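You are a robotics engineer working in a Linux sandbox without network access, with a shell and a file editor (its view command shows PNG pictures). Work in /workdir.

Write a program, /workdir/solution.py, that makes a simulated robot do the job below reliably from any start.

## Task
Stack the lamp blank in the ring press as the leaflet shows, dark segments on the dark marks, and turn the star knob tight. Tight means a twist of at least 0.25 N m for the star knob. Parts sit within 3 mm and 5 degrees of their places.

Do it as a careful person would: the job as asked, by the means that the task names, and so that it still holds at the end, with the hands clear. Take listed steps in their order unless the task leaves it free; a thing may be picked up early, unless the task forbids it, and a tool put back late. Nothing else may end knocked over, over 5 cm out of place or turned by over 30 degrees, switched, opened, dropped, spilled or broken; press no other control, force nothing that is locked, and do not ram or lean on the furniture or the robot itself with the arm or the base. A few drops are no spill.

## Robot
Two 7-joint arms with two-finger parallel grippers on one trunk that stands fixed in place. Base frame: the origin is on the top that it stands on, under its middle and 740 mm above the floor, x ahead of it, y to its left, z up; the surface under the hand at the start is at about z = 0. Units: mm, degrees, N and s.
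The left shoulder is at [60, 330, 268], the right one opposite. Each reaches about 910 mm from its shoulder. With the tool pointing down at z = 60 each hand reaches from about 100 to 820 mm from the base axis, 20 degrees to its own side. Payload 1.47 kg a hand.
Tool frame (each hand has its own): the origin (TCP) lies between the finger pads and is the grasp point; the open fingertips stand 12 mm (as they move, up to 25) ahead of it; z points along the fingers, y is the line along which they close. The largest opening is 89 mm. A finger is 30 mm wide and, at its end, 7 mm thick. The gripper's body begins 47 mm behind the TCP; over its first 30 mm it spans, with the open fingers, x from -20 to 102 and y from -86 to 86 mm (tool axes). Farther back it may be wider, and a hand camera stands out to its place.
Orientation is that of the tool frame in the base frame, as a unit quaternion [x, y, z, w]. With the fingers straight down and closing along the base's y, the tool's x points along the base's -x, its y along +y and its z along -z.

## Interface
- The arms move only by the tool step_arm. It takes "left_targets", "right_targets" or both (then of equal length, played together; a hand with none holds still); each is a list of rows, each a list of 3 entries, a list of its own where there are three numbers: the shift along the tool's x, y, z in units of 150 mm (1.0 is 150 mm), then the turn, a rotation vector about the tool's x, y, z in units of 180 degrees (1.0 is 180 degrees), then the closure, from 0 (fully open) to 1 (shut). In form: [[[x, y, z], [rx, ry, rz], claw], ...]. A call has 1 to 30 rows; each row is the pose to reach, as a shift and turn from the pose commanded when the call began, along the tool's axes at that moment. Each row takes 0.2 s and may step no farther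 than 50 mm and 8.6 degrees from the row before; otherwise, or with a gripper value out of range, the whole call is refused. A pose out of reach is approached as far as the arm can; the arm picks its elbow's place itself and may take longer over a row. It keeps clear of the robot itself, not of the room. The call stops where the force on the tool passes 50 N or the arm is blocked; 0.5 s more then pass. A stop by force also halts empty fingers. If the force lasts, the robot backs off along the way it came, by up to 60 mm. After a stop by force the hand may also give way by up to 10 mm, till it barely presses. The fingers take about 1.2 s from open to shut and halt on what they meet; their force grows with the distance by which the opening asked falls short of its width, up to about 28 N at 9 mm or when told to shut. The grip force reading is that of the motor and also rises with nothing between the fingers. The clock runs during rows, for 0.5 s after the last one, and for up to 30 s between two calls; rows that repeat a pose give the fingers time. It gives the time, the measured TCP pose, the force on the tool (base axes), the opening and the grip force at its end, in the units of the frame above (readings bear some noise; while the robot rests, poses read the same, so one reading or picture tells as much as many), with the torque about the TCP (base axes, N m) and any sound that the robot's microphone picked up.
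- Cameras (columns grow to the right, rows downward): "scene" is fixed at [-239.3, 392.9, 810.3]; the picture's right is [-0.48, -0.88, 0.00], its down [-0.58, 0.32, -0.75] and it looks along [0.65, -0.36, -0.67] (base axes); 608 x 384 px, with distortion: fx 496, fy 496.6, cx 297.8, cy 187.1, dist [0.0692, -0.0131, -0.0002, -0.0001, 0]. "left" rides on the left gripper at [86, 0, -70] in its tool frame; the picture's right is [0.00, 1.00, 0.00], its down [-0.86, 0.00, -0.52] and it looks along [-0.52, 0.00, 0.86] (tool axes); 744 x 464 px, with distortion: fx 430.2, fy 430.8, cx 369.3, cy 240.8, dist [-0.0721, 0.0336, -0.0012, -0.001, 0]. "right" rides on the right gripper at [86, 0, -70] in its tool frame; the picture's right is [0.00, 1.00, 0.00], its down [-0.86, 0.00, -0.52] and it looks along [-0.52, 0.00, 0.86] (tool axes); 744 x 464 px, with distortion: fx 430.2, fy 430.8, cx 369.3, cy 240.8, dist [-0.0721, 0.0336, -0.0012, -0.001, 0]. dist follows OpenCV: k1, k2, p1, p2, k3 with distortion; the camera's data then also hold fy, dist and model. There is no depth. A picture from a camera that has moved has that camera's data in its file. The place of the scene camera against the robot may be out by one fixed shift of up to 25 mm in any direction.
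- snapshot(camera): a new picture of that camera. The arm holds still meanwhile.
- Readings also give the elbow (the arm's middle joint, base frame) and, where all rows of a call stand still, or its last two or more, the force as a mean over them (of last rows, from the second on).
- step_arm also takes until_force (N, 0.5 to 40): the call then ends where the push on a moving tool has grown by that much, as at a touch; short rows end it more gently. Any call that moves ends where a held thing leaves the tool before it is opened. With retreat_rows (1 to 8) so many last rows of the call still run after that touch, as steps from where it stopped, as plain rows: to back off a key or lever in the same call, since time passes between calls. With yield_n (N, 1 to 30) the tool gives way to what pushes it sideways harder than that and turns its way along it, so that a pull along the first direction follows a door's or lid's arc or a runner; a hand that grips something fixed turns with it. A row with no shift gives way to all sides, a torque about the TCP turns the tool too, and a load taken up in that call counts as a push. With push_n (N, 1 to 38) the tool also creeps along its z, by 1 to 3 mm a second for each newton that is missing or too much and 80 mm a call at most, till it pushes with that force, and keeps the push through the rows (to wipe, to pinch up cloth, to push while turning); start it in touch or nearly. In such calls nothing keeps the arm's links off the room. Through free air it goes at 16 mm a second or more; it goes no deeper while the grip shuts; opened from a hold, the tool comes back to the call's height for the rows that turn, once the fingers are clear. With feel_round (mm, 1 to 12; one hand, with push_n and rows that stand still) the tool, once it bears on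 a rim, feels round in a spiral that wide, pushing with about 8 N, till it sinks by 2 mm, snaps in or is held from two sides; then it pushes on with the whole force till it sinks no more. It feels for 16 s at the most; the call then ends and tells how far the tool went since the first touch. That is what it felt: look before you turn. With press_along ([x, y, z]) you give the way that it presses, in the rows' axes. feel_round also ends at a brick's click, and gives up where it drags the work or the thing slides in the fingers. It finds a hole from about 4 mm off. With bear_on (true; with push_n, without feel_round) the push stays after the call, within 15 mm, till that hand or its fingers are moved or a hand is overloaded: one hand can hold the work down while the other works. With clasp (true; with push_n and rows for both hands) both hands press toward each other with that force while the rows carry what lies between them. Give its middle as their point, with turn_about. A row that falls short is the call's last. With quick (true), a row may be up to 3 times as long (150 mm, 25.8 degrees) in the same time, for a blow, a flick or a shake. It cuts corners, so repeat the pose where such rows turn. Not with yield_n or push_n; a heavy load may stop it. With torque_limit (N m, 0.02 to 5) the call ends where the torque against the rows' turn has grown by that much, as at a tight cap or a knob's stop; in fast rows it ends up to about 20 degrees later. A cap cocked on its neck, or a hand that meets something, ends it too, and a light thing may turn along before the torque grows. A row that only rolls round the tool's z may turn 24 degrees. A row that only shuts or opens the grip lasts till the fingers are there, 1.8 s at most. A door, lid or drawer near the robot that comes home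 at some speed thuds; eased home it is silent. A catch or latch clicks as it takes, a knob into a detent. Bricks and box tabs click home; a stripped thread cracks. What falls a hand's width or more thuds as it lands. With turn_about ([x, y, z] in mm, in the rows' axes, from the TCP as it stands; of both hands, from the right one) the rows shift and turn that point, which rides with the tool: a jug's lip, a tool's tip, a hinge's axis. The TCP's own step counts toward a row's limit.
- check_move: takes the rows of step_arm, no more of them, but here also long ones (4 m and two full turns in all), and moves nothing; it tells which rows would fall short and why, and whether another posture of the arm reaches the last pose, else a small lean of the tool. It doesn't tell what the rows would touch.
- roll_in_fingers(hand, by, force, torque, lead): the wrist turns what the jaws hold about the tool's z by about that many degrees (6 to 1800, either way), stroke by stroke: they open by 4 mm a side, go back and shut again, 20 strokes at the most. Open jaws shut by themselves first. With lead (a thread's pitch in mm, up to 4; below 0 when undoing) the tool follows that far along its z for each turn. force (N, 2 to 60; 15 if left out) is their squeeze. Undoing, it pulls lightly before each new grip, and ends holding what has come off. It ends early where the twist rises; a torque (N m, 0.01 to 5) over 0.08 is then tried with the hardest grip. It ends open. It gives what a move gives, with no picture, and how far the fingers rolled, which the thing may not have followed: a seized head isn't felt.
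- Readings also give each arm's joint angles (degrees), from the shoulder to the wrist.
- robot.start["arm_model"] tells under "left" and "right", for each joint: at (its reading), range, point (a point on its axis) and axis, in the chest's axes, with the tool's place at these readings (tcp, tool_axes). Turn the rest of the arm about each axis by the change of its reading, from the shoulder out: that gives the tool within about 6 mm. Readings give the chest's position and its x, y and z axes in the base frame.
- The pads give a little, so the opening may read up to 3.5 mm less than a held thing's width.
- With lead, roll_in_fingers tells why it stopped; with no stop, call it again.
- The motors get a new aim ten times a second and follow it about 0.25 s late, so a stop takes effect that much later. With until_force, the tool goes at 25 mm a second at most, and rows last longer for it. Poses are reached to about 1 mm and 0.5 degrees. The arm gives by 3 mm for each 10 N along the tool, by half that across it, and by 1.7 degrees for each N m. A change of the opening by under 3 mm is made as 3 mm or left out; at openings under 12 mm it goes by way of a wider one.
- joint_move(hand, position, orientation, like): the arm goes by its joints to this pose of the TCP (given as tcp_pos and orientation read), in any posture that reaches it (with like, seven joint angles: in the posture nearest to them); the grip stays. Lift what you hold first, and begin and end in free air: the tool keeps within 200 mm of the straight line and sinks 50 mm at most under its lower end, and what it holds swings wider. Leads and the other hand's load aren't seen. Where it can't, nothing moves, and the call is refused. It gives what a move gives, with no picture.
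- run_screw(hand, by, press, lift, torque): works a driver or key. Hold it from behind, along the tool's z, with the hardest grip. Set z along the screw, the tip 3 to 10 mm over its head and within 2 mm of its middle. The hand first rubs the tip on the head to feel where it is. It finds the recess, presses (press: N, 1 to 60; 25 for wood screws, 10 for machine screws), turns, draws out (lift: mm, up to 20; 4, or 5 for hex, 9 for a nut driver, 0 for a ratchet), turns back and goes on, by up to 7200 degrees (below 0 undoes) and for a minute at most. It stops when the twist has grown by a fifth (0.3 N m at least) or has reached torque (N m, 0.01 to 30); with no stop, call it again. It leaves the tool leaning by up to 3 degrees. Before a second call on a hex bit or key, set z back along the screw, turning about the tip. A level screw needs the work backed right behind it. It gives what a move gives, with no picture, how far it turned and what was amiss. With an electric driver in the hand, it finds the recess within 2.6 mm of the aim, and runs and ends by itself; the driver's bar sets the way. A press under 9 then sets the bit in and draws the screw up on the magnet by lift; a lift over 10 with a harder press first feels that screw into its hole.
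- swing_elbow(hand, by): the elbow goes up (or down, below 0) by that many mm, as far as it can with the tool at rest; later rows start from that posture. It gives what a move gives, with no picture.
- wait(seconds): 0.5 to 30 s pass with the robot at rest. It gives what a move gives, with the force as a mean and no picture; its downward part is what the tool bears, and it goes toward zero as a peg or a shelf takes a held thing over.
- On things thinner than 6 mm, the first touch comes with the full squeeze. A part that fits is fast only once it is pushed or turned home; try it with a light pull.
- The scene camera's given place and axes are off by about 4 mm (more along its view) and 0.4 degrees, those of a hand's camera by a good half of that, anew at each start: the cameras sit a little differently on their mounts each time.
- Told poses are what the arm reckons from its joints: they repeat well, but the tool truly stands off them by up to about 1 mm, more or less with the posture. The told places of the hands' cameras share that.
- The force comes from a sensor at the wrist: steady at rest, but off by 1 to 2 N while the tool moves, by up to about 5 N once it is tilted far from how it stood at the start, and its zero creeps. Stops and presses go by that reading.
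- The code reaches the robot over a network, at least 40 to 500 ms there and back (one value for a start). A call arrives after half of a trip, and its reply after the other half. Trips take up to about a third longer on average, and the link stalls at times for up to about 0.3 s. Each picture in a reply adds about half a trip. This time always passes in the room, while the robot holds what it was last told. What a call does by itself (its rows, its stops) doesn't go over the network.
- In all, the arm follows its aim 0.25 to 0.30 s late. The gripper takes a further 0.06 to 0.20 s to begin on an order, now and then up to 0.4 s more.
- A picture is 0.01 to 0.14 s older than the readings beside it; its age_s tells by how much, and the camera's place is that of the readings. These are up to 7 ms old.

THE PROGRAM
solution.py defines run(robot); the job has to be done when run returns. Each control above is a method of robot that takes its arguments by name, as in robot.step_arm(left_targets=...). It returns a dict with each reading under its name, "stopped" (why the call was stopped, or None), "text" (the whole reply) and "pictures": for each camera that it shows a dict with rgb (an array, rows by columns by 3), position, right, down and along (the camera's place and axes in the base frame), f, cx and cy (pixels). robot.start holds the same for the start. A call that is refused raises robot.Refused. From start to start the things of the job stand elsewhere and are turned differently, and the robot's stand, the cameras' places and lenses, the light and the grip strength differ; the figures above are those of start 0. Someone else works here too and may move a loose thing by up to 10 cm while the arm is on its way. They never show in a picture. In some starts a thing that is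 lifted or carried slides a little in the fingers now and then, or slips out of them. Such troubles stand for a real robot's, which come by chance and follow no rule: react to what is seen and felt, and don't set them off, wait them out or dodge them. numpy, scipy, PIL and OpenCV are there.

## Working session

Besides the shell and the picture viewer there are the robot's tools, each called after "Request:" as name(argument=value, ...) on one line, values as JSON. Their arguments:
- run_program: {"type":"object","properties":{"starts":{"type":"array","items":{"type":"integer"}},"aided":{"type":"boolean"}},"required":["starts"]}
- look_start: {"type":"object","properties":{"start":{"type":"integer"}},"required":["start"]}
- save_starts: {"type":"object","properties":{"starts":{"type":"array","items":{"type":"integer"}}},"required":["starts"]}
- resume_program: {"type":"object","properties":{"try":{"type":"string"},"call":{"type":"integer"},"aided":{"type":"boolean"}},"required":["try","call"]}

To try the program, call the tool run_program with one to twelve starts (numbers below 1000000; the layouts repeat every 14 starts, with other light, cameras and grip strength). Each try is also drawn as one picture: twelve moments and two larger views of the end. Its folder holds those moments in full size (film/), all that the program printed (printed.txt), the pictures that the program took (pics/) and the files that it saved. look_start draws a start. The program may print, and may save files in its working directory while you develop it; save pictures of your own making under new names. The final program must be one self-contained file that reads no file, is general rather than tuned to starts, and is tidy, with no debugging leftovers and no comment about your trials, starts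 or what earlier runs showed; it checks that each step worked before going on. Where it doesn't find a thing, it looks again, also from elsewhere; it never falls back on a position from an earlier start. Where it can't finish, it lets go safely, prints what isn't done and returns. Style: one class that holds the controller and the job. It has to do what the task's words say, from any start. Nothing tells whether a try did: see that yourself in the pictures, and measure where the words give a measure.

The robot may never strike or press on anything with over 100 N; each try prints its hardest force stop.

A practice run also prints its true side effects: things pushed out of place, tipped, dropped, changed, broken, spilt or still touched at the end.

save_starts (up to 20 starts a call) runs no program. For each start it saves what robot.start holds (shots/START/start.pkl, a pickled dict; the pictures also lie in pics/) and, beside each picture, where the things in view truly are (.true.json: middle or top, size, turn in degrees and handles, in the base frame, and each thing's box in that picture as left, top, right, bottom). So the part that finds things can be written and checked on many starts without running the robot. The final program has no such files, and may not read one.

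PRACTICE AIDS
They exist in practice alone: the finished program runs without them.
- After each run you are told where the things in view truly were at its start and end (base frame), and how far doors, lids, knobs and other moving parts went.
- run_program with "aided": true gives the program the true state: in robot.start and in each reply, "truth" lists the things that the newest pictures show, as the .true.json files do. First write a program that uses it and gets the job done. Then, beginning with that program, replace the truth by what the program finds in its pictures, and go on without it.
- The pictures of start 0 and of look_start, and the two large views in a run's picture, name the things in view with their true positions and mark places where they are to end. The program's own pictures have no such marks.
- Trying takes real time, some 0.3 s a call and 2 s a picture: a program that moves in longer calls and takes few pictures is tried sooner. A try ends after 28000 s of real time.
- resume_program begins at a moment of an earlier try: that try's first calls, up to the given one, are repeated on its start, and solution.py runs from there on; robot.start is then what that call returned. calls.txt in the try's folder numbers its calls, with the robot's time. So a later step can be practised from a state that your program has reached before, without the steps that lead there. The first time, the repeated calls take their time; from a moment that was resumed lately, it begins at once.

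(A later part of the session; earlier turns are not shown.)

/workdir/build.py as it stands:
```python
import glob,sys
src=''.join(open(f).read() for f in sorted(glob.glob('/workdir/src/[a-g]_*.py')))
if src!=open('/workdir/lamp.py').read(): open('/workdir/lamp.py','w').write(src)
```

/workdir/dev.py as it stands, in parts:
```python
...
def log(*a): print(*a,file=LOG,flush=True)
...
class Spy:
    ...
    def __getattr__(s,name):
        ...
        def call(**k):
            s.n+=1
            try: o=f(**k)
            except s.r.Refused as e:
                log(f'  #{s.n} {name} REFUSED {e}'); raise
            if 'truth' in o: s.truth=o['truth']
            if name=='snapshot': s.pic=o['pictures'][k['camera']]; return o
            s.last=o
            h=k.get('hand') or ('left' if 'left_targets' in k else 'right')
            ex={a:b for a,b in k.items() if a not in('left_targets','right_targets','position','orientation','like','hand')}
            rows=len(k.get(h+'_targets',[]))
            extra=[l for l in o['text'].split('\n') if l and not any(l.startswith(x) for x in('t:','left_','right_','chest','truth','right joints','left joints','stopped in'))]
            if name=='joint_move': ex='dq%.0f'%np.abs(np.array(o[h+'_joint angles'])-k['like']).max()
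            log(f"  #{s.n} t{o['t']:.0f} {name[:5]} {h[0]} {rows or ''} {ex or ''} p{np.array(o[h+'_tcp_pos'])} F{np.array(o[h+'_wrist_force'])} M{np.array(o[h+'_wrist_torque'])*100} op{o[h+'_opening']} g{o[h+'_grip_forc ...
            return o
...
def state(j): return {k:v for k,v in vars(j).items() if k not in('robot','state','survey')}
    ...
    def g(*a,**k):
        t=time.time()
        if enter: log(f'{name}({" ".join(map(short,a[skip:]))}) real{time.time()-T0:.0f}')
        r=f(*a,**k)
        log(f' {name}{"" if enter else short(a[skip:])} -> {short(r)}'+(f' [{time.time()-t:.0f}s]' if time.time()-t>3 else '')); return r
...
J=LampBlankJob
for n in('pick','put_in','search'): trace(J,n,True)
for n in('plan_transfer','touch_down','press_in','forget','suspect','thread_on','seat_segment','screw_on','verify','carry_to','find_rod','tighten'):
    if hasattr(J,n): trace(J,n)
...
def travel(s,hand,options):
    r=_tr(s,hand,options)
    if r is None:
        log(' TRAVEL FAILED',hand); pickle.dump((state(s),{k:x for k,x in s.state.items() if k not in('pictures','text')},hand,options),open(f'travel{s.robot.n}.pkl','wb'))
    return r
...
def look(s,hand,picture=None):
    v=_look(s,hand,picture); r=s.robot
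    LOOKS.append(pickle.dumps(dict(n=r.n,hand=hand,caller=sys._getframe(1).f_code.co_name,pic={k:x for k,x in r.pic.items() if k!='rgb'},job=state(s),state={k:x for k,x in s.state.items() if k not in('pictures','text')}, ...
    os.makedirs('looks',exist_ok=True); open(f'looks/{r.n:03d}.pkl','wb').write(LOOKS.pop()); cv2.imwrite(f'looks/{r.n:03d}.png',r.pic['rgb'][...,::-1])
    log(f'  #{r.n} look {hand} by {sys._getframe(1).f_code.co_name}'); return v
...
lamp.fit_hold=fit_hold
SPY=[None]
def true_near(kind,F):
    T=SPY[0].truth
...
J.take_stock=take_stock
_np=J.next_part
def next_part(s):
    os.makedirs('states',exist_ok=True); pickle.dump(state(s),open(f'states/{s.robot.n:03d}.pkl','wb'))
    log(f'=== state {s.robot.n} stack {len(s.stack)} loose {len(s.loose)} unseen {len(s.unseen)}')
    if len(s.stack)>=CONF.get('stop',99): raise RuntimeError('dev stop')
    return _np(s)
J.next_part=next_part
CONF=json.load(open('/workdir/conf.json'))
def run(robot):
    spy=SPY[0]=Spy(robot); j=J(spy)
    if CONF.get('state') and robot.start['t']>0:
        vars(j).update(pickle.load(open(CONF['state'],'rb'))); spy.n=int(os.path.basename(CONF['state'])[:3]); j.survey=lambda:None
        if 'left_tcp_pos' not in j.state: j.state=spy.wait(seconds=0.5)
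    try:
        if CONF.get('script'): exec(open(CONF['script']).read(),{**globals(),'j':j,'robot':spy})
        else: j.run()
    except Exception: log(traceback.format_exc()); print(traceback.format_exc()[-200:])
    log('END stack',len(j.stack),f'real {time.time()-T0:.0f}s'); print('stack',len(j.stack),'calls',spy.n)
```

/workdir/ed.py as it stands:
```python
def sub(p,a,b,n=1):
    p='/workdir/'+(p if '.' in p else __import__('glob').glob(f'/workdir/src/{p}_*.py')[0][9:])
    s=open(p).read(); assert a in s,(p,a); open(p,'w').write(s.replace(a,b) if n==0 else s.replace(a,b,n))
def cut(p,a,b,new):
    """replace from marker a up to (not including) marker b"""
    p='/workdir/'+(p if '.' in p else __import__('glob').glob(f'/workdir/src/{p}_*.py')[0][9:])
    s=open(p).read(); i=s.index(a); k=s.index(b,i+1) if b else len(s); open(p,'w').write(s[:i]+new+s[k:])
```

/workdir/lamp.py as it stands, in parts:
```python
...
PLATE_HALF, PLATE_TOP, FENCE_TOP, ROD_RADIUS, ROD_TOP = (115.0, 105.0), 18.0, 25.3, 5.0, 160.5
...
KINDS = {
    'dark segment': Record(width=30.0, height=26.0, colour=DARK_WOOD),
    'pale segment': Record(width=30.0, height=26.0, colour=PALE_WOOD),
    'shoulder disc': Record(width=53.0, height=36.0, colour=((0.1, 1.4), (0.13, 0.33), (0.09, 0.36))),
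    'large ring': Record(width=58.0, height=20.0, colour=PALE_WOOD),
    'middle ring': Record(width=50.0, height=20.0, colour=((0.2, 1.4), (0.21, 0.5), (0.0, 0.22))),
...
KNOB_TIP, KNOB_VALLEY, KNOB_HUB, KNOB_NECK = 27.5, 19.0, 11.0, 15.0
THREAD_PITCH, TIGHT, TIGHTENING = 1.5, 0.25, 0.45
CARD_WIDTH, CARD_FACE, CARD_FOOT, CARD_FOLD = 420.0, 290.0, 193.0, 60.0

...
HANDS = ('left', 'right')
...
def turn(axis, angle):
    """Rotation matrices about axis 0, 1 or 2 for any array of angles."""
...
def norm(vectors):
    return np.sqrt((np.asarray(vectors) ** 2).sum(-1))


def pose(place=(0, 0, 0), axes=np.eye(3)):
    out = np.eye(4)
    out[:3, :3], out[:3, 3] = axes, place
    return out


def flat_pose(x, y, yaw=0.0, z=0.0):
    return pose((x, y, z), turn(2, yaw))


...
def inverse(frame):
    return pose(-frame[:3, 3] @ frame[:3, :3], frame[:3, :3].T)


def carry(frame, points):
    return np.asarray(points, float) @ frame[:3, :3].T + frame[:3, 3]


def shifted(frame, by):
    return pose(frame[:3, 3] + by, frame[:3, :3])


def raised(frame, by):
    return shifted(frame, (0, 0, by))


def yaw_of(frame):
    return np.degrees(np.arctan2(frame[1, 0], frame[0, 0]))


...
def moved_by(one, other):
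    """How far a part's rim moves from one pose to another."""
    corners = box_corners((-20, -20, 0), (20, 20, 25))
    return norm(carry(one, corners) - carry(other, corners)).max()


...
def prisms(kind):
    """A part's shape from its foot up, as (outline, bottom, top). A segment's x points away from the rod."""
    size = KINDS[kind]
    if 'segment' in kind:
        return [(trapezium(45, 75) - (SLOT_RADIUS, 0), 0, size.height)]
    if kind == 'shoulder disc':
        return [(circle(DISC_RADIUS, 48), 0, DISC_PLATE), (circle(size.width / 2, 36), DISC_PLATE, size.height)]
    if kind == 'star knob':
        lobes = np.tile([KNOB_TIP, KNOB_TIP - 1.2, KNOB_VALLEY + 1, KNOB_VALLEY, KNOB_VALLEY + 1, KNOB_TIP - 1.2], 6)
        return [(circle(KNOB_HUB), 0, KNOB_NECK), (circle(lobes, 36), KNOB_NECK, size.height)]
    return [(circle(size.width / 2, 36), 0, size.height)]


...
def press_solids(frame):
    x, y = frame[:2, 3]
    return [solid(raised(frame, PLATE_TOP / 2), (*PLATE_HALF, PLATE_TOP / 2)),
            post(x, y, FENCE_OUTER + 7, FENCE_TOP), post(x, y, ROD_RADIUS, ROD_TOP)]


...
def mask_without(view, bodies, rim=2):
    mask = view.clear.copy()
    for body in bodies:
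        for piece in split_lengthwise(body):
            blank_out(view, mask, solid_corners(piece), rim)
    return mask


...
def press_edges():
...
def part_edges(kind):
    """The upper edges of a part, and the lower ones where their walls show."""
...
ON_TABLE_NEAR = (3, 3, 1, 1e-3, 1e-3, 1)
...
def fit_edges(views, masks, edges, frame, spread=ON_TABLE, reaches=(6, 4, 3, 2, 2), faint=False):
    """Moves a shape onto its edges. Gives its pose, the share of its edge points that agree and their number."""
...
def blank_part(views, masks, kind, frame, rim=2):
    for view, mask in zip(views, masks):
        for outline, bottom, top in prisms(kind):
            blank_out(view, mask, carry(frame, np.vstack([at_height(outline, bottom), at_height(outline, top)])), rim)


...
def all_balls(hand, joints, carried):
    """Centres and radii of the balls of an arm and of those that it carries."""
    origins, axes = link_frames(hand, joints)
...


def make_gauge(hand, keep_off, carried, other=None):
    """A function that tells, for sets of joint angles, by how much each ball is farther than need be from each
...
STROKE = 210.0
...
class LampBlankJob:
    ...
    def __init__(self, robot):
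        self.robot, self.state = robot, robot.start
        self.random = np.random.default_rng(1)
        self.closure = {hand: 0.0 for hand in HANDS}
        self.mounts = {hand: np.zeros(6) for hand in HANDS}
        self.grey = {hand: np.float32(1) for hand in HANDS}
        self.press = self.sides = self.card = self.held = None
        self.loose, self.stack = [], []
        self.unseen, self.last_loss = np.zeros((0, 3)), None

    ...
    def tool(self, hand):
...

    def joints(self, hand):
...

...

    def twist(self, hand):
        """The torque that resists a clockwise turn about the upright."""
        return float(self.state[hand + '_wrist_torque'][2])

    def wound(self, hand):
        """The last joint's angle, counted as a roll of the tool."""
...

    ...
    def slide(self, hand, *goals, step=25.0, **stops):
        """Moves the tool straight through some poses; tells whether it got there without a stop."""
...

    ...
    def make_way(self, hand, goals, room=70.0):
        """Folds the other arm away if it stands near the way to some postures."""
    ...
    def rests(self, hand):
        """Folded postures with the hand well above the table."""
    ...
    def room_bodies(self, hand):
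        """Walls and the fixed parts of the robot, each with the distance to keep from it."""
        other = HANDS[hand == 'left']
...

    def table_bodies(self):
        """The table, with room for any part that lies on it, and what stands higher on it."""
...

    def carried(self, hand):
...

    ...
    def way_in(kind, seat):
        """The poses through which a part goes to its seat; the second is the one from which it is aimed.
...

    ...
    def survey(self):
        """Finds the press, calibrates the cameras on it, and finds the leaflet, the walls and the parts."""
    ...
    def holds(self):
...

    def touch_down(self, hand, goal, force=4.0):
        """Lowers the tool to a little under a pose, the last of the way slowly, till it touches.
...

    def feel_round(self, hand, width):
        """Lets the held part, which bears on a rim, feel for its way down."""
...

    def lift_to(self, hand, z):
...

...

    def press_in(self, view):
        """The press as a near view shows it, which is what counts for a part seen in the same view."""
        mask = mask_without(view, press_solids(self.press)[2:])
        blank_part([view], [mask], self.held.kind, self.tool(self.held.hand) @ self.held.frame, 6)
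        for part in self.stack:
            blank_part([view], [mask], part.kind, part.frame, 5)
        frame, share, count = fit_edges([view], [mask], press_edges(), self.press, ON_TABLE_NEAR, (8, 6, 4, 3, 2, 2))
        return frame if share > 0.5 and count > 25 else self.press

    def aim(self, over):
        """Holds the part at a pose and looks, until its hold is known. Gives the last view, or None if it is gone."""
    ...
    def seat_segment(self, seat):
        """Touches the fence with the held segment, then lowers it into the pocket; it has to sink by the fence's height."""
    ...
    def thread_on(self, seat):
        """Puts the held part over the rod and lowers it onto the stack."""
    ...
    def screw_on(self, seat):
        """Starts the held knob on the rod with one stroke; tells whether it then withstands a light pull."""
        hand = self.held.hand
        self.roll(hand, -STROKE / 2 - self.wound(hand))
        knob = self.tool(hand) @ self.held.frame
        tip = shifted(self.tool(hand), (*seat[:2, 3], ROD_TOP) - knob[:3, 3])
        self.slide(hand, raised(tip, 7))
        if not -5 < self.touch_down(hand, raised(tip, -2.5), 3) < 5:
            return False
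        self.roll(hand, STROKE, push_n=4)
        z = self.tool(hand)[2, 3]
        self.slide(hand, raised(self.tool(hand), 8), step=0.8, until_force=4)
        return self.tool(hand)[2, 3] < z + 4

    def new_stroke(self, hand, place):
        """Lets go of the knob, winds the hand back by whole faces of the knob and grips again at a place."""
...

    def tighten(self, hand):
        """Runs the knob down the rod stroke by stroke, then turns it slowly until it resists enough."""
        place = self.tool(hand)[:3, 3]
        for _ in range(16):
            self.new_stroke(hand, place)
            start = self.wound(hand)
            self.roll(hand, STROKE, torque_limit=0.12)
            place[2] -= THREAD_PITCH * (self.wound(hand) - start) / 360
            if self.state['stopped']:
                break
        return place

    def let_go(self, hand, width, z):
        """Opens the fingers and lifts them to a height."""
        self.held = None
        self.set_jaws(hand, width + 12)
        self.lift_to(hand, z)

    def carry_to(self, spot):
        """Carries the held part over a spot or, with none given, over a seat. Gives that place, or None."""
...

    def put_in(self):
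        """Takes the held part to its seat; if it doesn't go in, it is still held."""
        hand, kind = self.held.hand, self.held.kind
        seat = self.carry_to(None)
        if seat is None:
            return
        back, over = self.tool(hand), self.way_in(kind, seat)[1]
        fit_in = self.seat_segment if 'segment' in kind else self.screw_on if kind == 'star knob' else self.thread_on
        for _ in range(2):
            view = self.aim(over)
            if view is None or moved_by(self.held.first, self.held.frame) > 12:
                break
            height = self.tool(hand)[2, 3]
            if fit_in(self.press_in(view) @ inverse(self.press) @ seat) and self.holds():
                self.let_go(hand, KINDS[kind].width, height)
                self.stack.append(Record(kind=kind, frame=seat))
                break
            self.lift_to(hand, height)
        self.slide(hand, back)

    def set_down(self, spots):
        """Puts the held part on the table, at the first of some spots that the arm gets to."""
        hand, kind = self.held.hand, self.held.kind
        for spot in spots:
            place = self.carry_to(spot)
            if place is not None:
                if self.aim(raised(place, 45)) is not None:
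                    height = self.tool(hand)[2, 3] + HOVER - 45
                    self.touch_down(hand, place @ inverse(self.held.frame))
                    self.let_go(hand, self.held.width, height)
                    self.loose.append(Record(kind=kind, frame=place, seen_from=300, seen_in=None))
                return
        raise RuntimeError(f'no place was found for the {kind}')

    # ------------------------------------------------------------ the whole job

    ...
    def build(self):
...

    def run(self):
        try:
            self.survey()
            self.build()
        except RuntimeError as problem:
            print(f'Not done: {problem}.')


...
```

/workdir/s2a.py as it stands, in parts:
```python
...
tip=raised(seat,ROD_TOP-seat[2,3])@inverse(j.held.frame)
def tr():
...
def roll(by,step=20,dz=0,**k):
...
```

Request:
resume_program(try="015_start12", call=305, aided=true)

```text
start 12: the program ran to its end; ended at 677 s after 97 calls; force stops 0; side effects: none; picture: runs/020_start12/film.png
truly, at the start (base frame, mm): dark segment middle [406.0, -228.0, 13.0], turned 120.0 degrees; pale segment middle [606.0, -12.0, 13.0], turned -95.0 degrees; dark segment middle [158.0, -143.0, 13.0], turned 60.0 degrees; pale segment middle [486.0, 147.0, 13.0], turned 44.0 degrees; dark segment middle [260.0, -81.0, 13.0], turned 113.0 degrees; pale segment middle [594.0, 85.0, 13.0], turned -46.0 degrees; dark segment middle [75.0, -100.0, 13.0], turned 179.0 degrees; pale segment middle [802.0, -96.0, 13.0], turned 170.0 degrees; shoulder disc middle [205.0, 119.0, 18.0], turned 17.0 degrees; large neck ring middle [681.0, 28.0, 10.0], turned 106.0 degrees; middle neck ring middle [385.0, 149.0, 10.0], turned -69.0 degrees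; small neck ring middle [637.0, -122.0, 10.0], turned -164.0 degrees; thick washer middle [589.0, 172.0, 5.0], turned -96.0 degrees; star knob middle [249.0, -227.0, 15.0], turned -160.0 degrees; leaflet middle [566.0, 322.0, 133.0], turned 5.0 degrees
truly, at the end (base frame, mm): dark segment middle [500.0, -55.0, 31.0], turned 90.0 degrees; pale segment middle [482.0, -13.0, 31.0], turned 135.0 degrees; pale segment middle [482.0, -97.0, 31.0], turned 45.0 degrees; shoulder disc middle [440.0, -54.0, 62.0], turned -3.0 degrees; large neck ring middle [439.0, -55.0, 90.0], turned -170.0 degrees; middle neck ring middle [440.0, -55.0, 110.0], turned -54.0 degrees; small neck ring middle [440.0, -55.0, 130.0], turned -102.0 degrees; thick washer middle [440.0, -55.0, 144.0], turned -16.0 degrees; star knob middle [440.0, -55.0, 164.0], turned -70.0 degrees; leaflet middle [566.0, 322.0, 133.0], turned 5.0 degrees
stack 13 calls 402
```

```bash
cd /workdir && cut -c1-200 runs/020_start12/log.txt | grep -v -E "^(right|chest)|look" > /tmp/l; grep torque_limit /tmp/l | cut -c1-130 | tail -5; sed -n '/ tighten/,$p' /tmp/l
```

```text
  #358 t620 step_ l 11 {'torque_limit': 0.12} p[439.6 -55.5 186.4] F[ 1.4 -0.9 -2.6] M[-4.  5. -4.] op55.9 g22.7  
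  #363 t631 step_ l 11 {'torque_limit': 0.12} p[440.1 -55.2 185. ] F[ 3.   1.3 -0.4] M[-6.  4.  1.] op55.6 g23.1  
  #368 t641 step_ l 11 {'torque_limit': 0.12} p[440.  -55.2 184.2] F[ 1.4 -1.  -2.6] M[-4.  2. -7.] op55.9 g23.0  
  #373 t650 step_ l 11 {'torque_limit': 0.12} p[439.6 -55.4 183.8] F[ 1.5 -0.2 -0.5] M[  9.  20. -10.] op55.6 g22.6 STOP stopped i
  #398 t674 step_ l 21 {'torque_limit': 0.45} p[439.8 -55.3 184.3] F[ 0.4  0.5 -0.4] M[-50. -22.   3.] op56.4 g22.3 STOP stopped i
 tighten[left] -> [439.7 -55.2 184.3] [89s]
   TRUE [([440.0, -55.0, 164.0], -44.0, 0)] depth 11.3 J7 64.4
: 47.9
left joints allow a turn about the tool's z of: [270.0, -110.0]
stopped in row 3 (left hand): the torque grew by the amount asked; the commanded pose is now the measured one
  #375 t651 step_ l 1  p[439.6 -55.4 183.8] F[ 0.5 -0.1 -0.5] M[-1.  7. -3.] op67.7 g0.1  
  #376 t652 step_ l 2  p[439.4 -55.5 183.5] F[ 0.5  0.  -0.3] M[-1.  7. -3.] op67.7 g0.1  
  #377 t653 step_ l 1  p[439.4 -55.6 184.8] F[ 0.4  0.  -0.3] M[-1.  6. -4.] op67.7 g0.0  
  #378 t655 step_ l 1  p[439.5 -55.7 184.9] F[ 2.  -4.5 -0.2] M[-15. -29.  -4.] op55.9 g22.8  
twist -0.04
   TRUE [([440.0, -55.0, 164.0], -44.0, 0)] depth 10.2 J7 93.8
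  #380 t656 step_ l 3  p[439.5 -55.7 184.8] F[-1.2  0.  -0.3] M[-41. -41.  12.] op55.9 g23.1  
twist 0.12 yaw 42.45345194663569
   TRUE [([440.0, -55.0, 164.0], -48.0, 0)] depth 10.3 J7 89.3
  #382 t658 step_ l 3  p[439.5 -55.6 184.6] F[-0.1 -0.8 -0.4] M[-44. -35.  12.] op55.9 g22.7  
twist 0.12 yaw 37.44964514646907
   TRUE [([440.0, -55.0, 164.0], -53.0, 0)] depth 10.5 J7 84.4
  #384 t659 step_ l 3  p[439.5 -55.6 184.3] F[ 0.6 -1.2  0.8] M[46. 41. 35.] op55.9 g22.8  
twist 0.35 yaw 32.88259210990336
   TRUE [([440.0, -55.0, 164.0], -57.0, 0)] depth 10.8 J7 80.0
  #386 t661 step_ l 3  p[439.8 -55.2 184. ] F[ 2.8 -3.5 -0.4] M[49. 33.  8.] op55.9 g23.0  
twist 0.08 yaw 27.655616659399552
   TRUE [([440.0, -55.0, 164.0], -61.0, 0)] depth 11.1 J7 74.9
  #388 t662 step_ l 3  p[439.8 -55.2 184.2] F[ 1.4 -2.3 -0.4] M[-30.   0.  56.] op56.4 g23.7  
twist 0.56 yaw 23.316825946534514
   TRUE [([440.0, -55.0, 164.0], -65.0, 0)] depth 10.9 J7 70.6
  #390 t664 step_ l 3  p[440.  -55.1 184.3] F[ 0.  -0.4 -0.3] M[-44.   1.  86.] op56.4 g23.6  
twist 0.86 yaw 18.642139728275428
   TRUE [([440.0, -55.0, 164.0], -69.0, 0)] depth 10.8 J7 66.0
  #392 t666 wait r  {'seconds': 2} p[ 451.  -554.5  273.3] F[ 0.9 -0.8  0.2] M[15. 14. -2.] op47.9 g0.0  
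twist 0.46
  #393 t668 step_ l 1  p[439.9 -55.2 184.5] F[ 0.6 -0.1 -0.4] M[ 0.  8. -3.] op67.7 g0.0  
  #394 t669 step_ l 2  p[440.1 -55.1 184.4] F[ 0.6 -0.2 -0.5] M[ 1.  9. -3.] op67.7 g0.1  
  #395 t670 step_ l 1  p[439.5 -55.2 184.5] F[ 0.7 -0.4  0.2] M[ 2.  9. -2.] op67.7 g0.0  
  #396 t672 step_ l 1  p[439.8 -55.3 184.4] F[ 0.4 -0.4  0.9] M[45. 38. 27.] op55.9 g22.4  
twist 0.27
   TRUE [([440.0, -55.0, 164.0], -70.0, 0)] depth 10.7 J7 94.4
  #398 t674 step_ l 21 {'torque_limit': 0.45} p[439.8 -55.3 184.3] F[ 0.4  0.5 -0.4] M[-50. -22.   3.] op56.4 g22.3 STOP stopped in row 3 (left hand): the torque grew by the amount asked 
twist 0.03 yaw 47.02928104456043
   TRUE [([440.0, -55.0, 164.0], -70.0, 0)] depth 10.8 J7 94.1
  #400 t675 step_ l 1  p[439.8 -55.3 184.3] F[ 0.5  0.  -0.3] M[-2.  7. -3.] op68.0 g0.0  
  #401 t677 step_ l 7  p[439.1 -55.6 260. ] F[ 0.3 -0.1 -0.5] M[ 0.  4. -3.] op68.0 g0.0  
   TRUE [([440.0, -55.0, 164.0], -70.0, 0)] depth -64.9 J7 93.9
END stack 13 real 181s
```

```bash
cd /workdir && cat > s2.py <<'EOF'
exec(open('/workdir/s2a.py').read())
log(j.screw_on(seat)); tr()
place=j.tighten(hand); tr()
def still():
    j.state=robot.step_arm(**{hand+'_targets':[[[0,0,0],[0,0,0],j.closure[hand]]]}); return j.twist(hand)
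def waiting():
    j.state=robot.wait(seconds=0.5); return j.twist(hand)
for k in range(10):
    j.roll(hand,3,step=2); a=j.twist(hand)
    W=np.array([waiting() for _ in range(8)])
    log('TW',a,W*100,'mean %.2f'%W.mean(),'yaw %.1f'%yaw_of(j.tool(hand))); tr()
    if W.mean()>0.5: break
log(j.state['text'])
log('TW still',np.array([still() for _ in range(8)])*100)
j.let_go(hand,56,260); tr()
EOF
```

```text
(no output)
```

Request:
resume_program(try="015_start12", call=305, aided=true)

```text
start 12: the program ran to its end; ended at 750 s after 180 calls; force stops 0; side effects: none; picture: runs/021_start12/film.png
truly, at the start (base frame, mm): dark segment middle [406.0, -228.0, 13.0], turned 120.0 degrees; pale segment middle [606.0, -12.0, 13.0], turned -95.0 degrees; dark segment middle [158.0, -143.0, 13.0], turned 60.0 degrees; pale segment middle [486.0, 147.0, 13.0], turned 44.0 degrees; dark segment middle [260.0, -81.0, 13.0], turned 113.0 degrees; pale segment middle [594.0, 85.0, 13.0], turned -46.0 degrees; dark segment middle [75.0, -100.0, 13.0], turned 179.0 degrees; pale segment middle [802.0, -96.0, 13.0], turned 170.0 degrees; shoulder disc middle [205.0, 119.0, 18.0], turned 17.0 degrees; large neck ring middle [681.0, 28.0, 10.0], turned 106.0 degrees; middle neck ring middle [385.0, 149.0, 10.0], turned -69.0 degrees; small neck ring middle [637.0, -122.0, 10.0], turned -164.0 degrees; thick washer middle [589.0, 172.0, 5.0], turned -96.0 degrees; star knob middle [249.0, -227.0, 15.0], turned -160.0 degrees; leaflet middle [566.0, 322.0, 133.0], turned 5.0 degrees
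truly, at the end (base frame, mm): dark segment middle [500.0, -55.0, 31.0], turned 90.0 degrees; pale segment middle [482.0, -13.0, 31.0], turned 135.0 degrees; pale segment middle [482.0, -97.0, 31.0], turned 45.0 degrees; shoulder disc middle [439.0, -54.0, 62.0], turned -3.0 degrees; large neck ring middle [439.0, -55.0, 90.0], turned -170.0 degrees; middle neck ring middle [440.0, -55.0, 110.0], turned -54.0 degrees; small neck ring middle [440.0, -55.0, 130.0], turned -102.0 degrees; thick washer middle [440.0, -55.0, 144.0], turned -16.0 degrees; star knob middle [440.0, -55.0, 164.0], turned -66.0 degrees; leaflet middle [566.0, 322.0, 133.0], turned 5.0 degrees
stack 13 calls 485
```

```bash
cd /workdir && cut -c1-200 runs/021_start12/log.txt | grep -v -E "^(right|chest)|look|#" > /tmp/l; sed -n '/ tighten/,$p' /tmp/l
```

```text
 tighten[left] -> [440.1 -54.9 184.5] [70s]
   TRUE [([440.0, -55.0, 164.0], -39.0, 0)] depth 10.6 J7 68.3
TW 0.0 [ -3. -15. -14. -14.  -7.   1.  -2.   9.] mean -0.06 yaw 18.3
   TRUE [([440.0, -55.0, 164.0], -42.0, 0)] depth 11.1 J7 65.7
TW 0.08 [ -3.  12.  -8.  -3.  13.  -9. -13.  10.] mean -0.00 yaw 15.4
   TRUE [([440.0, -55.0, 164.0], -45.0, 0)] depth 11.0 J7 62.9
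TW 0.14 [-19. -15.  14. -20.  14.   0.   2.  -3.] mean -0.03 yaw 12.4
   TRUE [([440.0, -55.0, 164.0], -47.0, 0)] depth 11.1 J7 60.0
TW 0.22 [ 21.  -6. -24.  18.   5. -25.  18. -18.] mean -0.01 yaw 9.4
   TRUE [([440.0, -55.0, 164.0], -50.0, 0)] depth 11.2 J7 57.0
TW 0.28 [  6.   2. -25. -24. -25. -26. -16.   3.] mean -0.13 yaw 6.5
   TRUE [([440.0, -55.0, 164.0], -53.0, 0)] depth 10.9 J7 54.2
TW 0.17 [ 37.  -2. -16.   6.  32.  22. -26.  10.] mean 0.08 yaw 3.4
   TRUE [([440.0, -55.0, 164.0], -56.0, 0)] depth 11.4 J7 51.2
TW 0.49 [ 30.  41.   0. -18.  29. -12. -17.  28.] mean 0.10 yaw 0.6
   TRUE [([440.0, -55.0, 164.0], -59.0, 0)] depth 11.0 J7 48.4
TW 0.36 [ 42.  48.  47.  20.  25.  20. -19.  45.] mean 0.28 yaw -2.3
   TRUE [([440.0, -55.0, 164.0], -61.0, 0)] depth 10.8 J7 45.5
TW 0.4 [ 53.  41. -16. -14.   5.  51.  49.  41.] mean 0.26 yaw -5.2
   TRUE [([440.0, -55.0, 164.0], -64.0, 0)] depth 11.1 J7 42.9
TW 0.46 [12.  7. 62.  9. 44.  2. 54. 14.] mean 0.26 yaw -8.1
   TRUE [([440.0, -55.0, 164.0], -66.0, 0)] depth 10.9 J7 39.9
t: 740.6
left_tcp_pos: [439.9, -55.3, 184.6]
left_orientation: [0.997, -0.071, -0.001, 0.0]
left_wrist_force: [1.3, 0.2, -0.4]
left_mean force: [0.27, -0.64, -0.38]
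left_wrist_torque: [-0.58, 0.29, 0.14]
left_opening: 55.9
left_grip_force: 22.9
left_joint angles: [34.1, 16.1, 12.5, 104.3, -3.9, 60.1, 39.9]
left_elbow: [162.0, 247.0, 534.9]
TW still [ 30.   6.  -7.  50.  27.  17. -16.   3.]
   TRUE [([440.0, -55.0, 164.0], -66.0, 0)] depth -64.5 J7 38.7
END stack 13 real 431s
```

```bash
cd /workdir && cat > s2.py <<'EOF'
exec(open('/workdir/s2a.py').read())
log(j.screw_on(seat)); tr()
place=j.tighten(hand); tr()
for tq in (0.25,0.35,0.5,0.8,1.2):
    j.new_stroke(hand,place)
    j.state=robot.roll_in_fingers(hand=hand,by=90,force=15,torque=tq,lead=1.5); log('RIF',tq,j.state['text'].split('chest axes')[-1][-330:].replace('\n',' | '),j.joints(hand)); tr()
j.let_go(hand,56,260); tr()
EOF
```

```text
(no output)
```

Request:
resume_program(try="015_start12", call=305, aided=true)

```text
start 12: the program ran to its end; ended at 729 s after 102 calls; force stops 0; side effects: none; picture: runs/022_start12/film.png
truly, at the start (base frame, mm): dark segment middle [406.0, -228.0, 13.0], turned 120.0 degrees; pale segment middle [606.0, -12.0, 13.0], turned -95.0 degrees; dark segment middle [158.0, -143.0, 13.0], turned 60.0 degrees; pale segment middle [486.0, 147.0, 13.0], turned 44.0 degrees; dark segment middle [260.0, -81.0, 13.0], turned 113.0 degrees; pale segment middle [594.0, 85.0, 13.0], turned -46.0 degrees; dark segment middle [75.0, -100.0, 13.0], turned 179.0 degrees; pale segment middle [802.0, -96.0, 13.0], turned 170.0 degrees; shoulder disc middle [205.0, 119.0, 18.0], turned 17.0 degrees; large neck ring middle [681.0, 28.0, 10.0], turned 106.0 degrees; middle neck ring middle [385.0, 149.0, 10.0], turned -69.0 degrees; small neck ring middle [637.0, -122.0, 10.0], turned -164.0 degrees; thick washer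 middle [589.0, 172.0, 5.0], turned -96.0 degrees; star knob middle [249.0, -227.0, 15.0], turned -160.0 degrees; leaflet middle [566.0, 322.0, 133.0], turned 5.0 degrees
truly, at the end (base frame, mm): dark segment middle [500.0, -55.0, 31.0], turned 90.0 degrees; pale segment middle [482.0, -13.0, 31.0], turned 135.0 degrees; dark segment middle [439.0, -115.0, 31.0], turned 0.0 degrees; pale segment middle [482.0, -97.0, 31.0], turned 45.0 degrees; shoulder disc middle [440.0, -54.0, 62.0], turned -3.0 degrees; large neck ring middle [439.0, -55.0, 90.0], turned -170.0 degrees; middle neck ring middle [440.0, -55.0, 110.0], turned -54.0 degrees; small neck ring middle [440.0, -55.0, 130.0], turned -102.0 degrees; thick washer middle [441.0, -55.0, 144.0], turned -16.0 degrees; star knob middle [440.0, -55.0, 164.0], turned -73.0 degrees; leaflet middle [566.0, 322.0, 133.0], turned 5.0 degrees
stack 13 calls 407
```

```bash
cd /workdir && cut -c1-500 runs/022_start12/log.txt | grep -v -E "^(right|chest)|look|step_" > /tmp/l; sed -n '/ tighten/,$p' /tmp/l
```

```text
 tighten[left] -> [439.7 -55.3 184.8] [81s]
   TRUE [([440.0, -55.0, 164.0], -46.0, 0)] depth 10.7 J7 63.2
  #379 t661 roll_ l  {'by': 90, 'force': 15, 'torque': 0.25, 'lead': 1.5} p[439.3 -56.  184.6] F[ 0.5 -0.2 -0.4] M[ 2.  7. -3.] op70.4 g0.1 STOP the twist at the wrist rose to the torque asked for fingers rolled: 1.0 | strokes: 2 | stopped: the twist at the wrist rose to the torque asked for
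RIF 0.25 : [[1.0, 0.0, 0.0], [0.0, 1.0, 0.0], [0.0, 0.0, 1.0]] | fingers rolled: 1.0 | strokes: 2 | stopped: the twist at the wrist rose to the torque asked for [ 38.7  15.9   7.6 104.3  -2.5  60.1  86.2]
   TRUE [([440.0, -55.0, 164.0], -53.0, 0)] depth 11.2 J7 86.2
  #385 t678 roll_ l  {'by': 90, 'force': 15, 'torque': 0.35, 'lead': 1.5} p[439.8 -55.  185.3] F[ 0.5  0.  -0.3] M[-2.  7. -4.] op69.5 g0.0 STOP the twist at the wrist rose to the torque asked for fingers rolled: 1.0 | strokes: 2 | stopped: the twist at the wrist rose to the torque asked for
RIF 0.35 : [[1.0, 0.0, 0.0], [0.0, 1.0, 0.0], [0.0, 0.0, 1.0]] | fingers rolled: 1.0 | strokes: 2 | stopped: the twist at the wrist rose to the torque asked for [ 41.3  15.6   4.5 104.4  -1.4  60.  114.7]
   TRUE [([440.0, -55.0, 164.0], -54.0, 0)] depth 10.5 J7 114.7
  #391 t695 roll_ l  {'by': 90, 'force': 15, 'torque': 0.5, 'lead': 1.5} p[439.9 -54.8 184.5] F[ 0.5  0.  -0.2] M[-2.  8. -3.] op69.5 g0.1 STOP the twist at the wrist rose to the torque asked for fingers rolled: 1.0 | strokes: 2 | stopped: the twist at the wrist rose to the torque asked for
RIF 0.5 : [[1.0, 0.0, 0.0], [0.0, 1.0, 0.0], [0.0, 0.0, 1.0]] | fingers rolled: 1.0 | strokes: 2 | stopped: the twist at the wrist rose to the torque asked for [ 40.6  15.7   5.2 104.4  -1.7  59.9 108.6]
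   TRUE [([440.0, -55.0, 164.0], -60.0, 0)] depth 11.3 J7 108.6
  #397 t712 roll_ l  {'by': 90, 'force': 15, 'torque': 0.8, 'lead': 1.5} p[440.1 -54.9 184. ] F[ 0.4  0.  -0.5] M[-2.  5. -4.] op69.5 g0.1 STOP the twist at the wrist rose to the torque asked for fingers rolled: 1.0 | strokes: 2 | stopped: the twist at the wrist rose to the torque asked for
RIF 0.8 : [[1.0, 0.0, 0.0], [0.0, 1.0, 0.0], [0.0, 0.0, 1.0]] | fingers rolled: 1.0 | strokes: 2 | stopped: the twist at the wrist rose to the torque asked for [ 39.2  15.8   6.9 104.4  -2.3  59.9  94.8]
   TRUE [([440.0, -55.0, 164.0], -71.0, 0)] depth 11.8 J7 94.8
  #403 t726 roll_ l  {'by': 90, 'force': 15, 'torque': 1.2, 'lead': 1.5} p[438.6 -55.2 185.6] F[ 0.4 -0.1 -0.2] M[-1.  6. -3.] op69.2 g0.0  fingers rolled: 90.0 | strokes: 2
RIF 1.2 : [[1.0, 0.0, 0.0], [0.0, 1.0, 0.0], [0.0, 0.0, 1.0]] | fingers rolled: 90.0 | strokes: 2 [ 29.8  16.2  17.4 104.4  -5.7  60.4   7.3]
   TRUE [([440.0, -55.0, 164.0], -73.0, 0)] depth 10.2 J7 7.3
   TRUE [([440.0, -55.0, 164.0], -73.0, 0)] depth -64.3 J7 6.3
END stack 13 real 281s
```

```bash
cd /workdir
cat > p2.py <<'EOF'
from ed import *
sub('a',"THREAD_PITCH, TIGHT, TIGHTENING = 1.5, 0.25, 0.45\n","THREAD_PITCH = 1.5\n")
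sub('f','''    def twist(self, hand):
        """The torque that resists a clockwise turn about the upright."""
        return float(self.state[hand + '_wrist_torque'][2])

''','')
cut('g','    def tighten','    def let_go','''    def tighten(self, hand):
        """Runs the knob down the rod stroke by stroke, and turns it till it resists well over the twist asked."""
        self.held, place, twists = None, self.tool(hand)[:3, 3], [0.55, 0.55, 0.45, 0.45, 0.35]
        for _ in range(20):
            self.new_stroke(hand, place)
            start = self.wound(hand)
            self.roll(hand, STROKE, torque_limit=0.15)
            place[2] -= THREAD_PITCH * (self.wound(hand) - start) / 360
            if self.state['stopped'] and twists:
                self.new_stroke(hand, place)
                self.state = self.robot.roll_in_fingers(hand=hand, by=90, torque=twists.pop(0), lead=THREAD_PITCH)
                if 'twist' in (self.state['stopped'] or ''):
                    return
        raise RuntimeError('the star knob did not get tight')

''')
sub('g',"                self.let_go(hand, KINDS[kind].width, height)\n","                if kind == 'star knob':\n                    self.tighten(hand)\n                self.let_go(hand, KINDS[kind].width, height)\n")
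EOF
python3 p2.py; python3 build.py; cat > s2.py <<'EOF'
exec(open('/workdir/s2a.py').read())
home=j.tool(hand)
def undo():
    j.roll(hand,-210); tr(); j.slide(hand,raised(j.tool(hand),12),step=0.8,until_force=5); tr()
    if j.tool(hand)[2,3]<tip[2,3]+3: raise RuntimeError('stuck')
    j.lift_to(hand,home[2,3])
for off in ((2.0,0,0),(0,-3.2,0)):
    log('RES',off,j.screw_on(shifted(seat,off))); tr(); undo()
j.slide(hand,j.tool(hand)@pose(axes=turn(1,5)))
log('RES tilt',j.screw_on(seat)); tr()
j.tighten(hand); tr()
j.let_go(hand,56,260); tr()
EOF
```

```text
(no output)
```

Request:
resume_program(try="015_start12", call=305, aided=true)

```text
start 12: the program ran to its end; ended at 705 s after 105 calls; force stops 0; side effects: none; picture: runs/023_start12/film.png
truly, at the start (base frame, mm): dark segment middle [406.0, -228.0, 13.0], turned 120.0 degrees; pale segment middle [606.0, -12.0, 13.0], turned -95.0 degrees; dark segment middle [158.0, -143.0, 13.0], turned 60.0 degrees; pale segment middle [486.0, 147.0, 13.0], turned 44.0 degrees; dark segment middle [260.0, -81.0, 13.0], turned 113.0 degrees; pale segment middle [594.0, 85.0, 13.0], turned -46.0 degrees; dark segment middle [75.0, -100.0, 13.0], turned 179.0 degrees; pale segment middle [802.0, -96.0, 13.0], turned 170.0 degrees; shoulder disc middle [205.0, 119.0, 18.0], turned 17.0 degrees; large neck ring middle [681.0, 28.0, 10.0], turned 106.0 degrees; middle neck ring middle [385.0, 149.0, 10.0], turned -69.0 degrees; small neck ring middle [637.0, -122.0, 10.0], turned -164.0 degrees; thick washer middle [589.0, 172.0, 5.0], turned -96.0 degrees; star knob middle [249.0, -227.0, 15.0], turned -160.0 degrees; leaflet middle [566.0, 322.0, 133.0], turned 5.0 degrees
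truly, at the end (base frame, mm): dark segment middle [500.0, -55.0, 31.0], turned 90.0 degrees; pale segment middle [482.0, -13.0, 31.0], turned 135.0 degrees; pale segment middle [482.0, -97.0, 31.0], turned 45.0 degrees; shoulder disc middle [440.0, -54.0, 62.0], turned -3.0 degrees; large neck ring middle [439.0, -55.0, 90.0], turned -170.0 degrees; middle neck ring middle [440.0, -55.0, 110.0], turned -54.0 degrees; small neck ring middle [440.0, -55.0, 130.0], turned -102.0 degrees; thick washer middle [440.0, -55.0, 144.0], turned -16.0 degrees; star knob middle [440.0, -55.0, 164.0], turned 122.0 degrees; leaflet middle [566.0, 322.0, 133.0], turned 5.0 degrees
stack 13 calls 410
```

```bash
cd /workdir && cut -c1-170 runs/023_start12/log.txt | grep -v -E "^(right|chest)|look" > /tmp/l; sed -n '/ press_in/,$p' /tmp/l | head -48; tail -8 /tmp/l
```

```text
 press_in[view] -> (440.0,-55.6,-0.6 y0.3 t0.0)
  #318 t536 step_ l 2  p[441.1 -53.6 215.2] F[ 0.2 -0.2 -0.8] M[ 0.  3. -2.] op55.6 g22.5  
  #319 t536 step_ l 1  p[441.7 -56.5 202.4] F[ 0.5  0.2 -0.9] M[-4.  7. -3.] op55.6 g22.3  
  #320 t539 step_ l 12 {'until_force': 3} p[442.2 -56.1 195.9] F[0.1 0.  0.1] M[ 1.  5. -3.] op55.6 g22.0 STOP stopped in row 9 (left hand): the force on the tool changed
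 touch_down[left (441.5,-56.0,192.4 y58.3 t179.9) 3] -> 3.46
  #321 t542 step_ l 11 {'push_n': 4} p[441.5 -56.8 195.8] F[ 0.2 -0.8  3.5] M[-2.  6. -1.] op55.6 g22.5  
  #322 t544 step_ l 10 {'until_force': 4} p[441.3 -55.7 201.4] F[ 0.1  0.  -0.7] M[-1.  1. -3.] op55.6 g22.5  
 screw_on[(442.0,-55.6,148.4 y80.3 t0.0)] -> False [10s]
RES (2.0, 0, 0) False
   TRUE [([442.0, -56.0, 181.0], 88.0, 1)] depth -6.5 J7 -100.8
  #324 t547 step_ l 11  p[441.  -56.3 201.6] F[ 0.2  0.1 -0.5] M[-3.  4. -4.] op55.6 g22.3  
   TRUE [([441.0, -56.0, 182.0], -62.0, 0)] depth -6.7 J7 104.5
  #326 t551 step_ l 16 {'until_force': 5} p[441.1 -56.1 213.3] F[ 0.2  0.  -0.9] M[ 0.  4. -3.] op55.6 g22.3  
   TRUE [([442.0, -56.0, 193.0], -62.0, 0)] depth -18.4 J7 104.4
  #328 t552 step_ l 1  p[441.1 -56.  216.5] F[ 0.3 -0.1 -0.7] M[ 0.  5. -3.] op55.6 g22.4  
  #329 t553 step_ l 1  p[441.1 -56.  216.2] F[ 0.3 -0.1 -0.8] M[ 1.  5. -3.] op55.6 g22.5  
  #330 t554 step_ l 1  p[440.2 -58.8 201.4] F[ 0.2 -0.2 -0.6] M[ 1.  3. -4.] op55.6 g22.1  
  #331 t556 step_ l 11 {'until_force': 3} p[439.7 -59.4 195.8] F[0.2 0.3 0.3] M[-1.  4. -3.] op55.6 g22.1 STOP stopped in row 9 (left hand): the force on the tool changed
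 touch_down[left (439.5,-59.2,192.4 y58.9 t179.9) 3] -> 3.36
  #332 t558 step_ l 11 {'push_n': 4} p[439.3 -59.5 195.7] F[-0.6  0.6  4.2] M[ 6.  8. -2.] op55.6 g22.8  
  #333 t561 step_ l 11 {'until_force': 4} p[439.9 -59.4 202.1] F[ 0.2  0.  -0.7] M[-2.  3. -3.] op55.6 g22.5  
 screw_on[(440.0,-58.8,148.4 y80.3 t0.0)] -> False [9s]
RES (0, -3.2, 0) False
   TRUE [([440.0, -59.0, 182.0], 89.0, 0)] depth -7.2 J7 -98.9
  #335 t564 step_ l 11  p[439.9 -58.9 201.8] F[ 0.3 -0.1 -0.6] M[ 0.  5. -3.] op55.6 g22.6  
   TRUE [([440.0, -58.0, 182.0], -61.0, 0)] depth -6.9 J7 106.0
  #337 t568 step_ l 15 {'until_force': 5} p[439.7 -59.2 213.8] F[ 0.3  0.1 -0.7] M[-2.  5. -3.] op55.6 g22.4  
   TRUE [([440.0, -59.0, 194.0], -61.0, 0)] depth -18.9 J7 105.9
  #339 t569 step_ l 1  p[439.7 -59.1 215.6] F[ 0.2  0.  -0.9] M[ 0.  4. -3.] op55.6 g22.5  
  #340 t570 step_ l 1  p[440.2 -58.8 215.5] F[ 0.3 -0.2 -0.7] M[ 2.  4. -3.] op55.6 g22.4  
  #341 t570 step_ l 1  p[439.9 -59.2 216.3] F[ 0.2  0.1 -0.6] M[-2.  3. -2.] op55.6 g22.6  
  #342 t571 step_ l 1  p[437.8 -58.1 201.4] F[ 0.2 -0.1 -0.7] M[ 0.  3. -3.] op55.6 g22.6  
  #343 t573 step_ l 11 {'until_force': 3} p[437.3 -58.7 194.7] F[ 0.2 -0.1  0.1] M[-2.  7. -3.] op55.6 g22.3 STOP stopped in row 7 (left hand): the force on the tool chan
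 touch_down[left (437.9,-58.4,192.3 y54.0 t175.3) 3] -> 2.43
  #344 t576 step_ l 11 {'push_n': 4} p[439.3 -56.4 191.6] F[-0.8  4.9  0.9] M[-52. -33.   2.] op55.6 g22.7  
  #345 t578 step_ l 10 {'until_force': 4} p[439.3 -56.4 191.6] F[ 0.2  2.2 -0.5] M[-7.  3. -6.] op55.6 g22.1 STOP stopped in row 5 (left hand): the force on the tool chan
 screw_on[(440.0,-55.6,148.4 y80.3 t0.0)] -> True [8s]
RES tilt True
   TRUE [([440.0, -55.0, 173.0], 84.0, 0)] depth 3.3 J7 -99.0
  #347 t579 step_ l 1  p[439.3 -56.4 191.5] F[ 0.5 -0.1 -0.1] M[ 0.  7. -3.] op67.7 g0.2  
  #348 t582 step_ l 11  p[438.1 -58.3 191.1] F[ 0.5  0.1 -0.1] M[-2.  8. -3.] op67.7 g0.1  
  #349 t583 step_ l 1  p[439.7 -56.7 192. ] F[ 0.5  0.1 -0.2] M[-2.  7. -3.] op67.7 g0.0  
  #350 t585 step_ l 1  p[439.2 -56.2 192. ] F[ 0.1  0.1 -0.1] M[-1.  6. -3.] op55.9 g22.7  
  #351 t588 step_ l 11 {'torque_limit': 0.15} p[441.  -54.9 191.3] F[ 1.8  3.2 -0.5] M[-26. -26.  -1.] op55.9 g22.7  
  #352 t589 step_ l 1  p[439.8 -56.7 192.2] F[ 0.5  0.  -0.3] M[-1.  8. -3.] op68.0 g0.1  
  #353 t592 step_ l 11  p[439.4 -55.8 191.6] F[ 0.6  0.1 -0.7] M[-3.  8. -3.] op68.0 g0.0  
  #354 t593 step_ l 1  p[439.4 -57.1 190.8] F[ 0.2  0.  -0.4] M[ 0.  2. -4.] op68.0 g0.0  
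  #355 t594 step_ l 1  p[439.  -56.8 190.9] F[-0.1  0.3 -0.1] M[-3.  1. -4.] op55.6 g22.2  
  #405 t690 step_ l 1  p[439.3 -55.9 183.5] F[ 2.4 -1.4 -0.2] M[41. 60. -1.] op55.9 g22.7  
  #406 t702 roll_ l  {'by': 90, 'torque': 0.55, 'lead': 1.5} p[439.6 -55.4 182.5] F[ 0.5  0.1 -0.3] M[-3.  7. -4.] op70.0 g0.1 STOP the twist at the wrist rose to the tor
 tighten[left] -> None [138s]
   TRUE [([440.0, -55.0, 164.0], 122.0, 0)] depth 12.4 J7 80.1
  #408 t703 step_ l 1  p[439.6 -55.4 182.5] F[ 0.7 -0.1 -0.3] M[-1.  9. -4.] op66.8 g0.0  
  #409 t705 step_ l 7  p[439.2 -55.3 259.9] F[ 0.4 -0.2 -0.4] M[ 1.  5. -3.] op66.8 g0.0  
   TRUE [([440.0, -55.0, 164.0], 122.0, 0)] depth -65.0 J7 79.5
END stack 13 real 207s
```

```bash
cd /workdir && cat > p3.py <<'EOF'
from ed import *
sub('g','''        if not -5 < self.touch_down(hand, raised(tip, -2.5), 3) < 5:
            return False
        self.roll(hand, STROKE, push_n=4)
        z = self.tool(hand)[2, 3]
        self.slide(hand, raised(self.tool(hand), 8), step=0.8, until_force=4)
        return self.tool(hand)[2, 3] < z + 4
''','''        if self.touch_down(hand, raised(tip, -4), 3) > 2.7:
            self.feel_round(hand, 4)
        if abs(self.tool(hand)[2, 3] - tip[2, 3] + 2.5) > 5:
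            return False
        self.roll(hand, STROKE, push_n=4)
        z = self.tool(hand)[2, 3]
        self.slide(hand, raised(self.tool(hand), 11), step=0.8, until_force=4)
        return self.tool(hand)[2, 3] < z + 4
''')
cut('g','    def press_in','    def aim','''    def sight_press(self, view):
        """The press as a near view shows it, which is what counts for a part seen in the same view.
        The mean of these sightings becomes the press's known place."""
        mask = mask_without(view, press_solids(self.press)[2:])
        blank_part([view], [mask], self.held.kind, self.tool(self.held.hand) @ self.held.frame, 6)
        for part in self.stack:
            blank_part([view], [mask], part.kind, part.frame, 5)
        frame, share, count = fit_edges([view], [mask], press_edges(), self.press, ON_TABLE_NEAR, (8, 6, 4, 3, 2, 2))
        if share < 0.5 or count < 25:
            return self.press
        self.sightings.append(frame[:2, 3])
        self.press = flat_pose(*np.median(self.sightings, 0), yaw_of(self.press))
        return frame

''')
sub('f',"self.loose, self.stack = [], []","self.loose, self.stack, self.sightings = [], [], []")
cut('g','    def put_in','    def set_down','''    def put_in(self):
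        """Takes the held part to its seat; if it doesn't go in, it is still held."""
        hand, kind = self.held.hand, self.held.kind
        seat = self.carry_to(None)
        if seat is None:
            return
        back, over, in_press = self.tool(hand), self.way_in(kind, seat)[1], inverse(self.press) @ seat
        if kind == 'star knob':
            self.make_way(hand, np.array([np.r_[self.joints(hand)[:6], roll] for roll in (-100, 0, 100)]))
        for _ in range(2):
            view = self.aim(over)
            if view is None or moved_by(self.held.first, self.held.frame) > (5 if kind == 'star knob' else 12):
                break
            height = self.tool(hand)[2, 3]
            if 'segment' in kind:
                fitted = self.seat_segment(self.sight_press(view) @ in_press)
            else:
                fitted = self.screw_on(seat) if kind == 'star knob' else self.thread_on(seat)
            if fitted and self.holds():
                if kind == 'star knob':
                    self.tighten(hand)
                self.let_go(hand, KINDS[kind].width, height)
                self.verify(hand, kind, self.press @ in_press)
                self.stack.append(Record(kind=kind, frame=self.press @ in_press))
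                break
            self.lift_to(hand, height)
        self.slide(hand, pose(back[:3, 3], self.tool(hand)[:3, :3]))

    def verify(self, hand, kind, seat):
        view = self.look(hand)
        frame, share, count = fit_edges([view], [mask_without(view, press_solids(self.press)[2:])], part_edges(kind), seat,
                                        (4, 4, 2, 1, 1, 8), (9, 6, 4, 3, 2, 2), faint=True)
        return [inverse(seat) @ frame, share, count]

''')
cut('g','    def run(self)','def run(robot)','''    def stand_back(self):
        """Takes the hands away from the press."""
        for hand in HANDS:
            if norm(self.tool(hand)[:3, 3] - carry(self.press, (0, 0, ROD_TOP))) < 200:
                self.travel(hand, self.rests(hand))

    def run(self):
        try:
            self.survey()
            self.build()
            self.stand_back()
        except RuntimeError as problem:
            print(f'Not done: {problem}.')


''')
sub('dev.py',"'press_in',","'sight_press',")
sub('dev.py',"            return o\n        return call","""            j=JOB[0]
            if j is not None and j.sides is not None:
                j.state=o; g=make_gauge(h,j.room_bodies(h)+j.table_bodies()[-2:]*(j.card is not None),j.carried(h)[:0],all_balls(HANDS[h=='left'],j.joints(HANDS[h=='left']),j.carried(HANDS[h=='left'])))(j.joints(h))[0]
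                if g.min()<-10: log(f'   NEAR {g.min():.0f} idx{g.argmin()} J{j.joints(h)}')
            return o
        return call""")
sub('dev.py',"SPY=[None]\n","SPY=[None]; JOB=[None]\n")
sub('dev.py',"j=J(spy)\n","j=JOB[0]=J(spy)\n")
sub('dev.py',"ex={a:b for a,b in k.items() if a not in(","ex={a:b for a,b in k.items() if a not in('press_along',")
sub('dev.py',"    if len(s.stack)>=CONF.get('stop',99): raise RuntimeError('dev stop')\n","""    if len(s.stack)>=CONF.get('stop',99): raise RuntimeError('dev stop')
    STUCK.append(len(s.stack))
    if STUCK.count(len(s.stack))>CONF.get('stuck',9): raise RuntimeError('dev stuck')
""")
sub('dev.py',"_np=J.next_part","STUCK=[]\n_np=J.next_part")
sub('dev.py',"print('stack',len(j.stack),'calls',spy.n)","print('stack',len(j.stack),f'real {time.time()-T0:.0f}')")
EOF
python3 p3.py; python3 build.py; echo '{}' > conf.json
```

```text
(no output)
```

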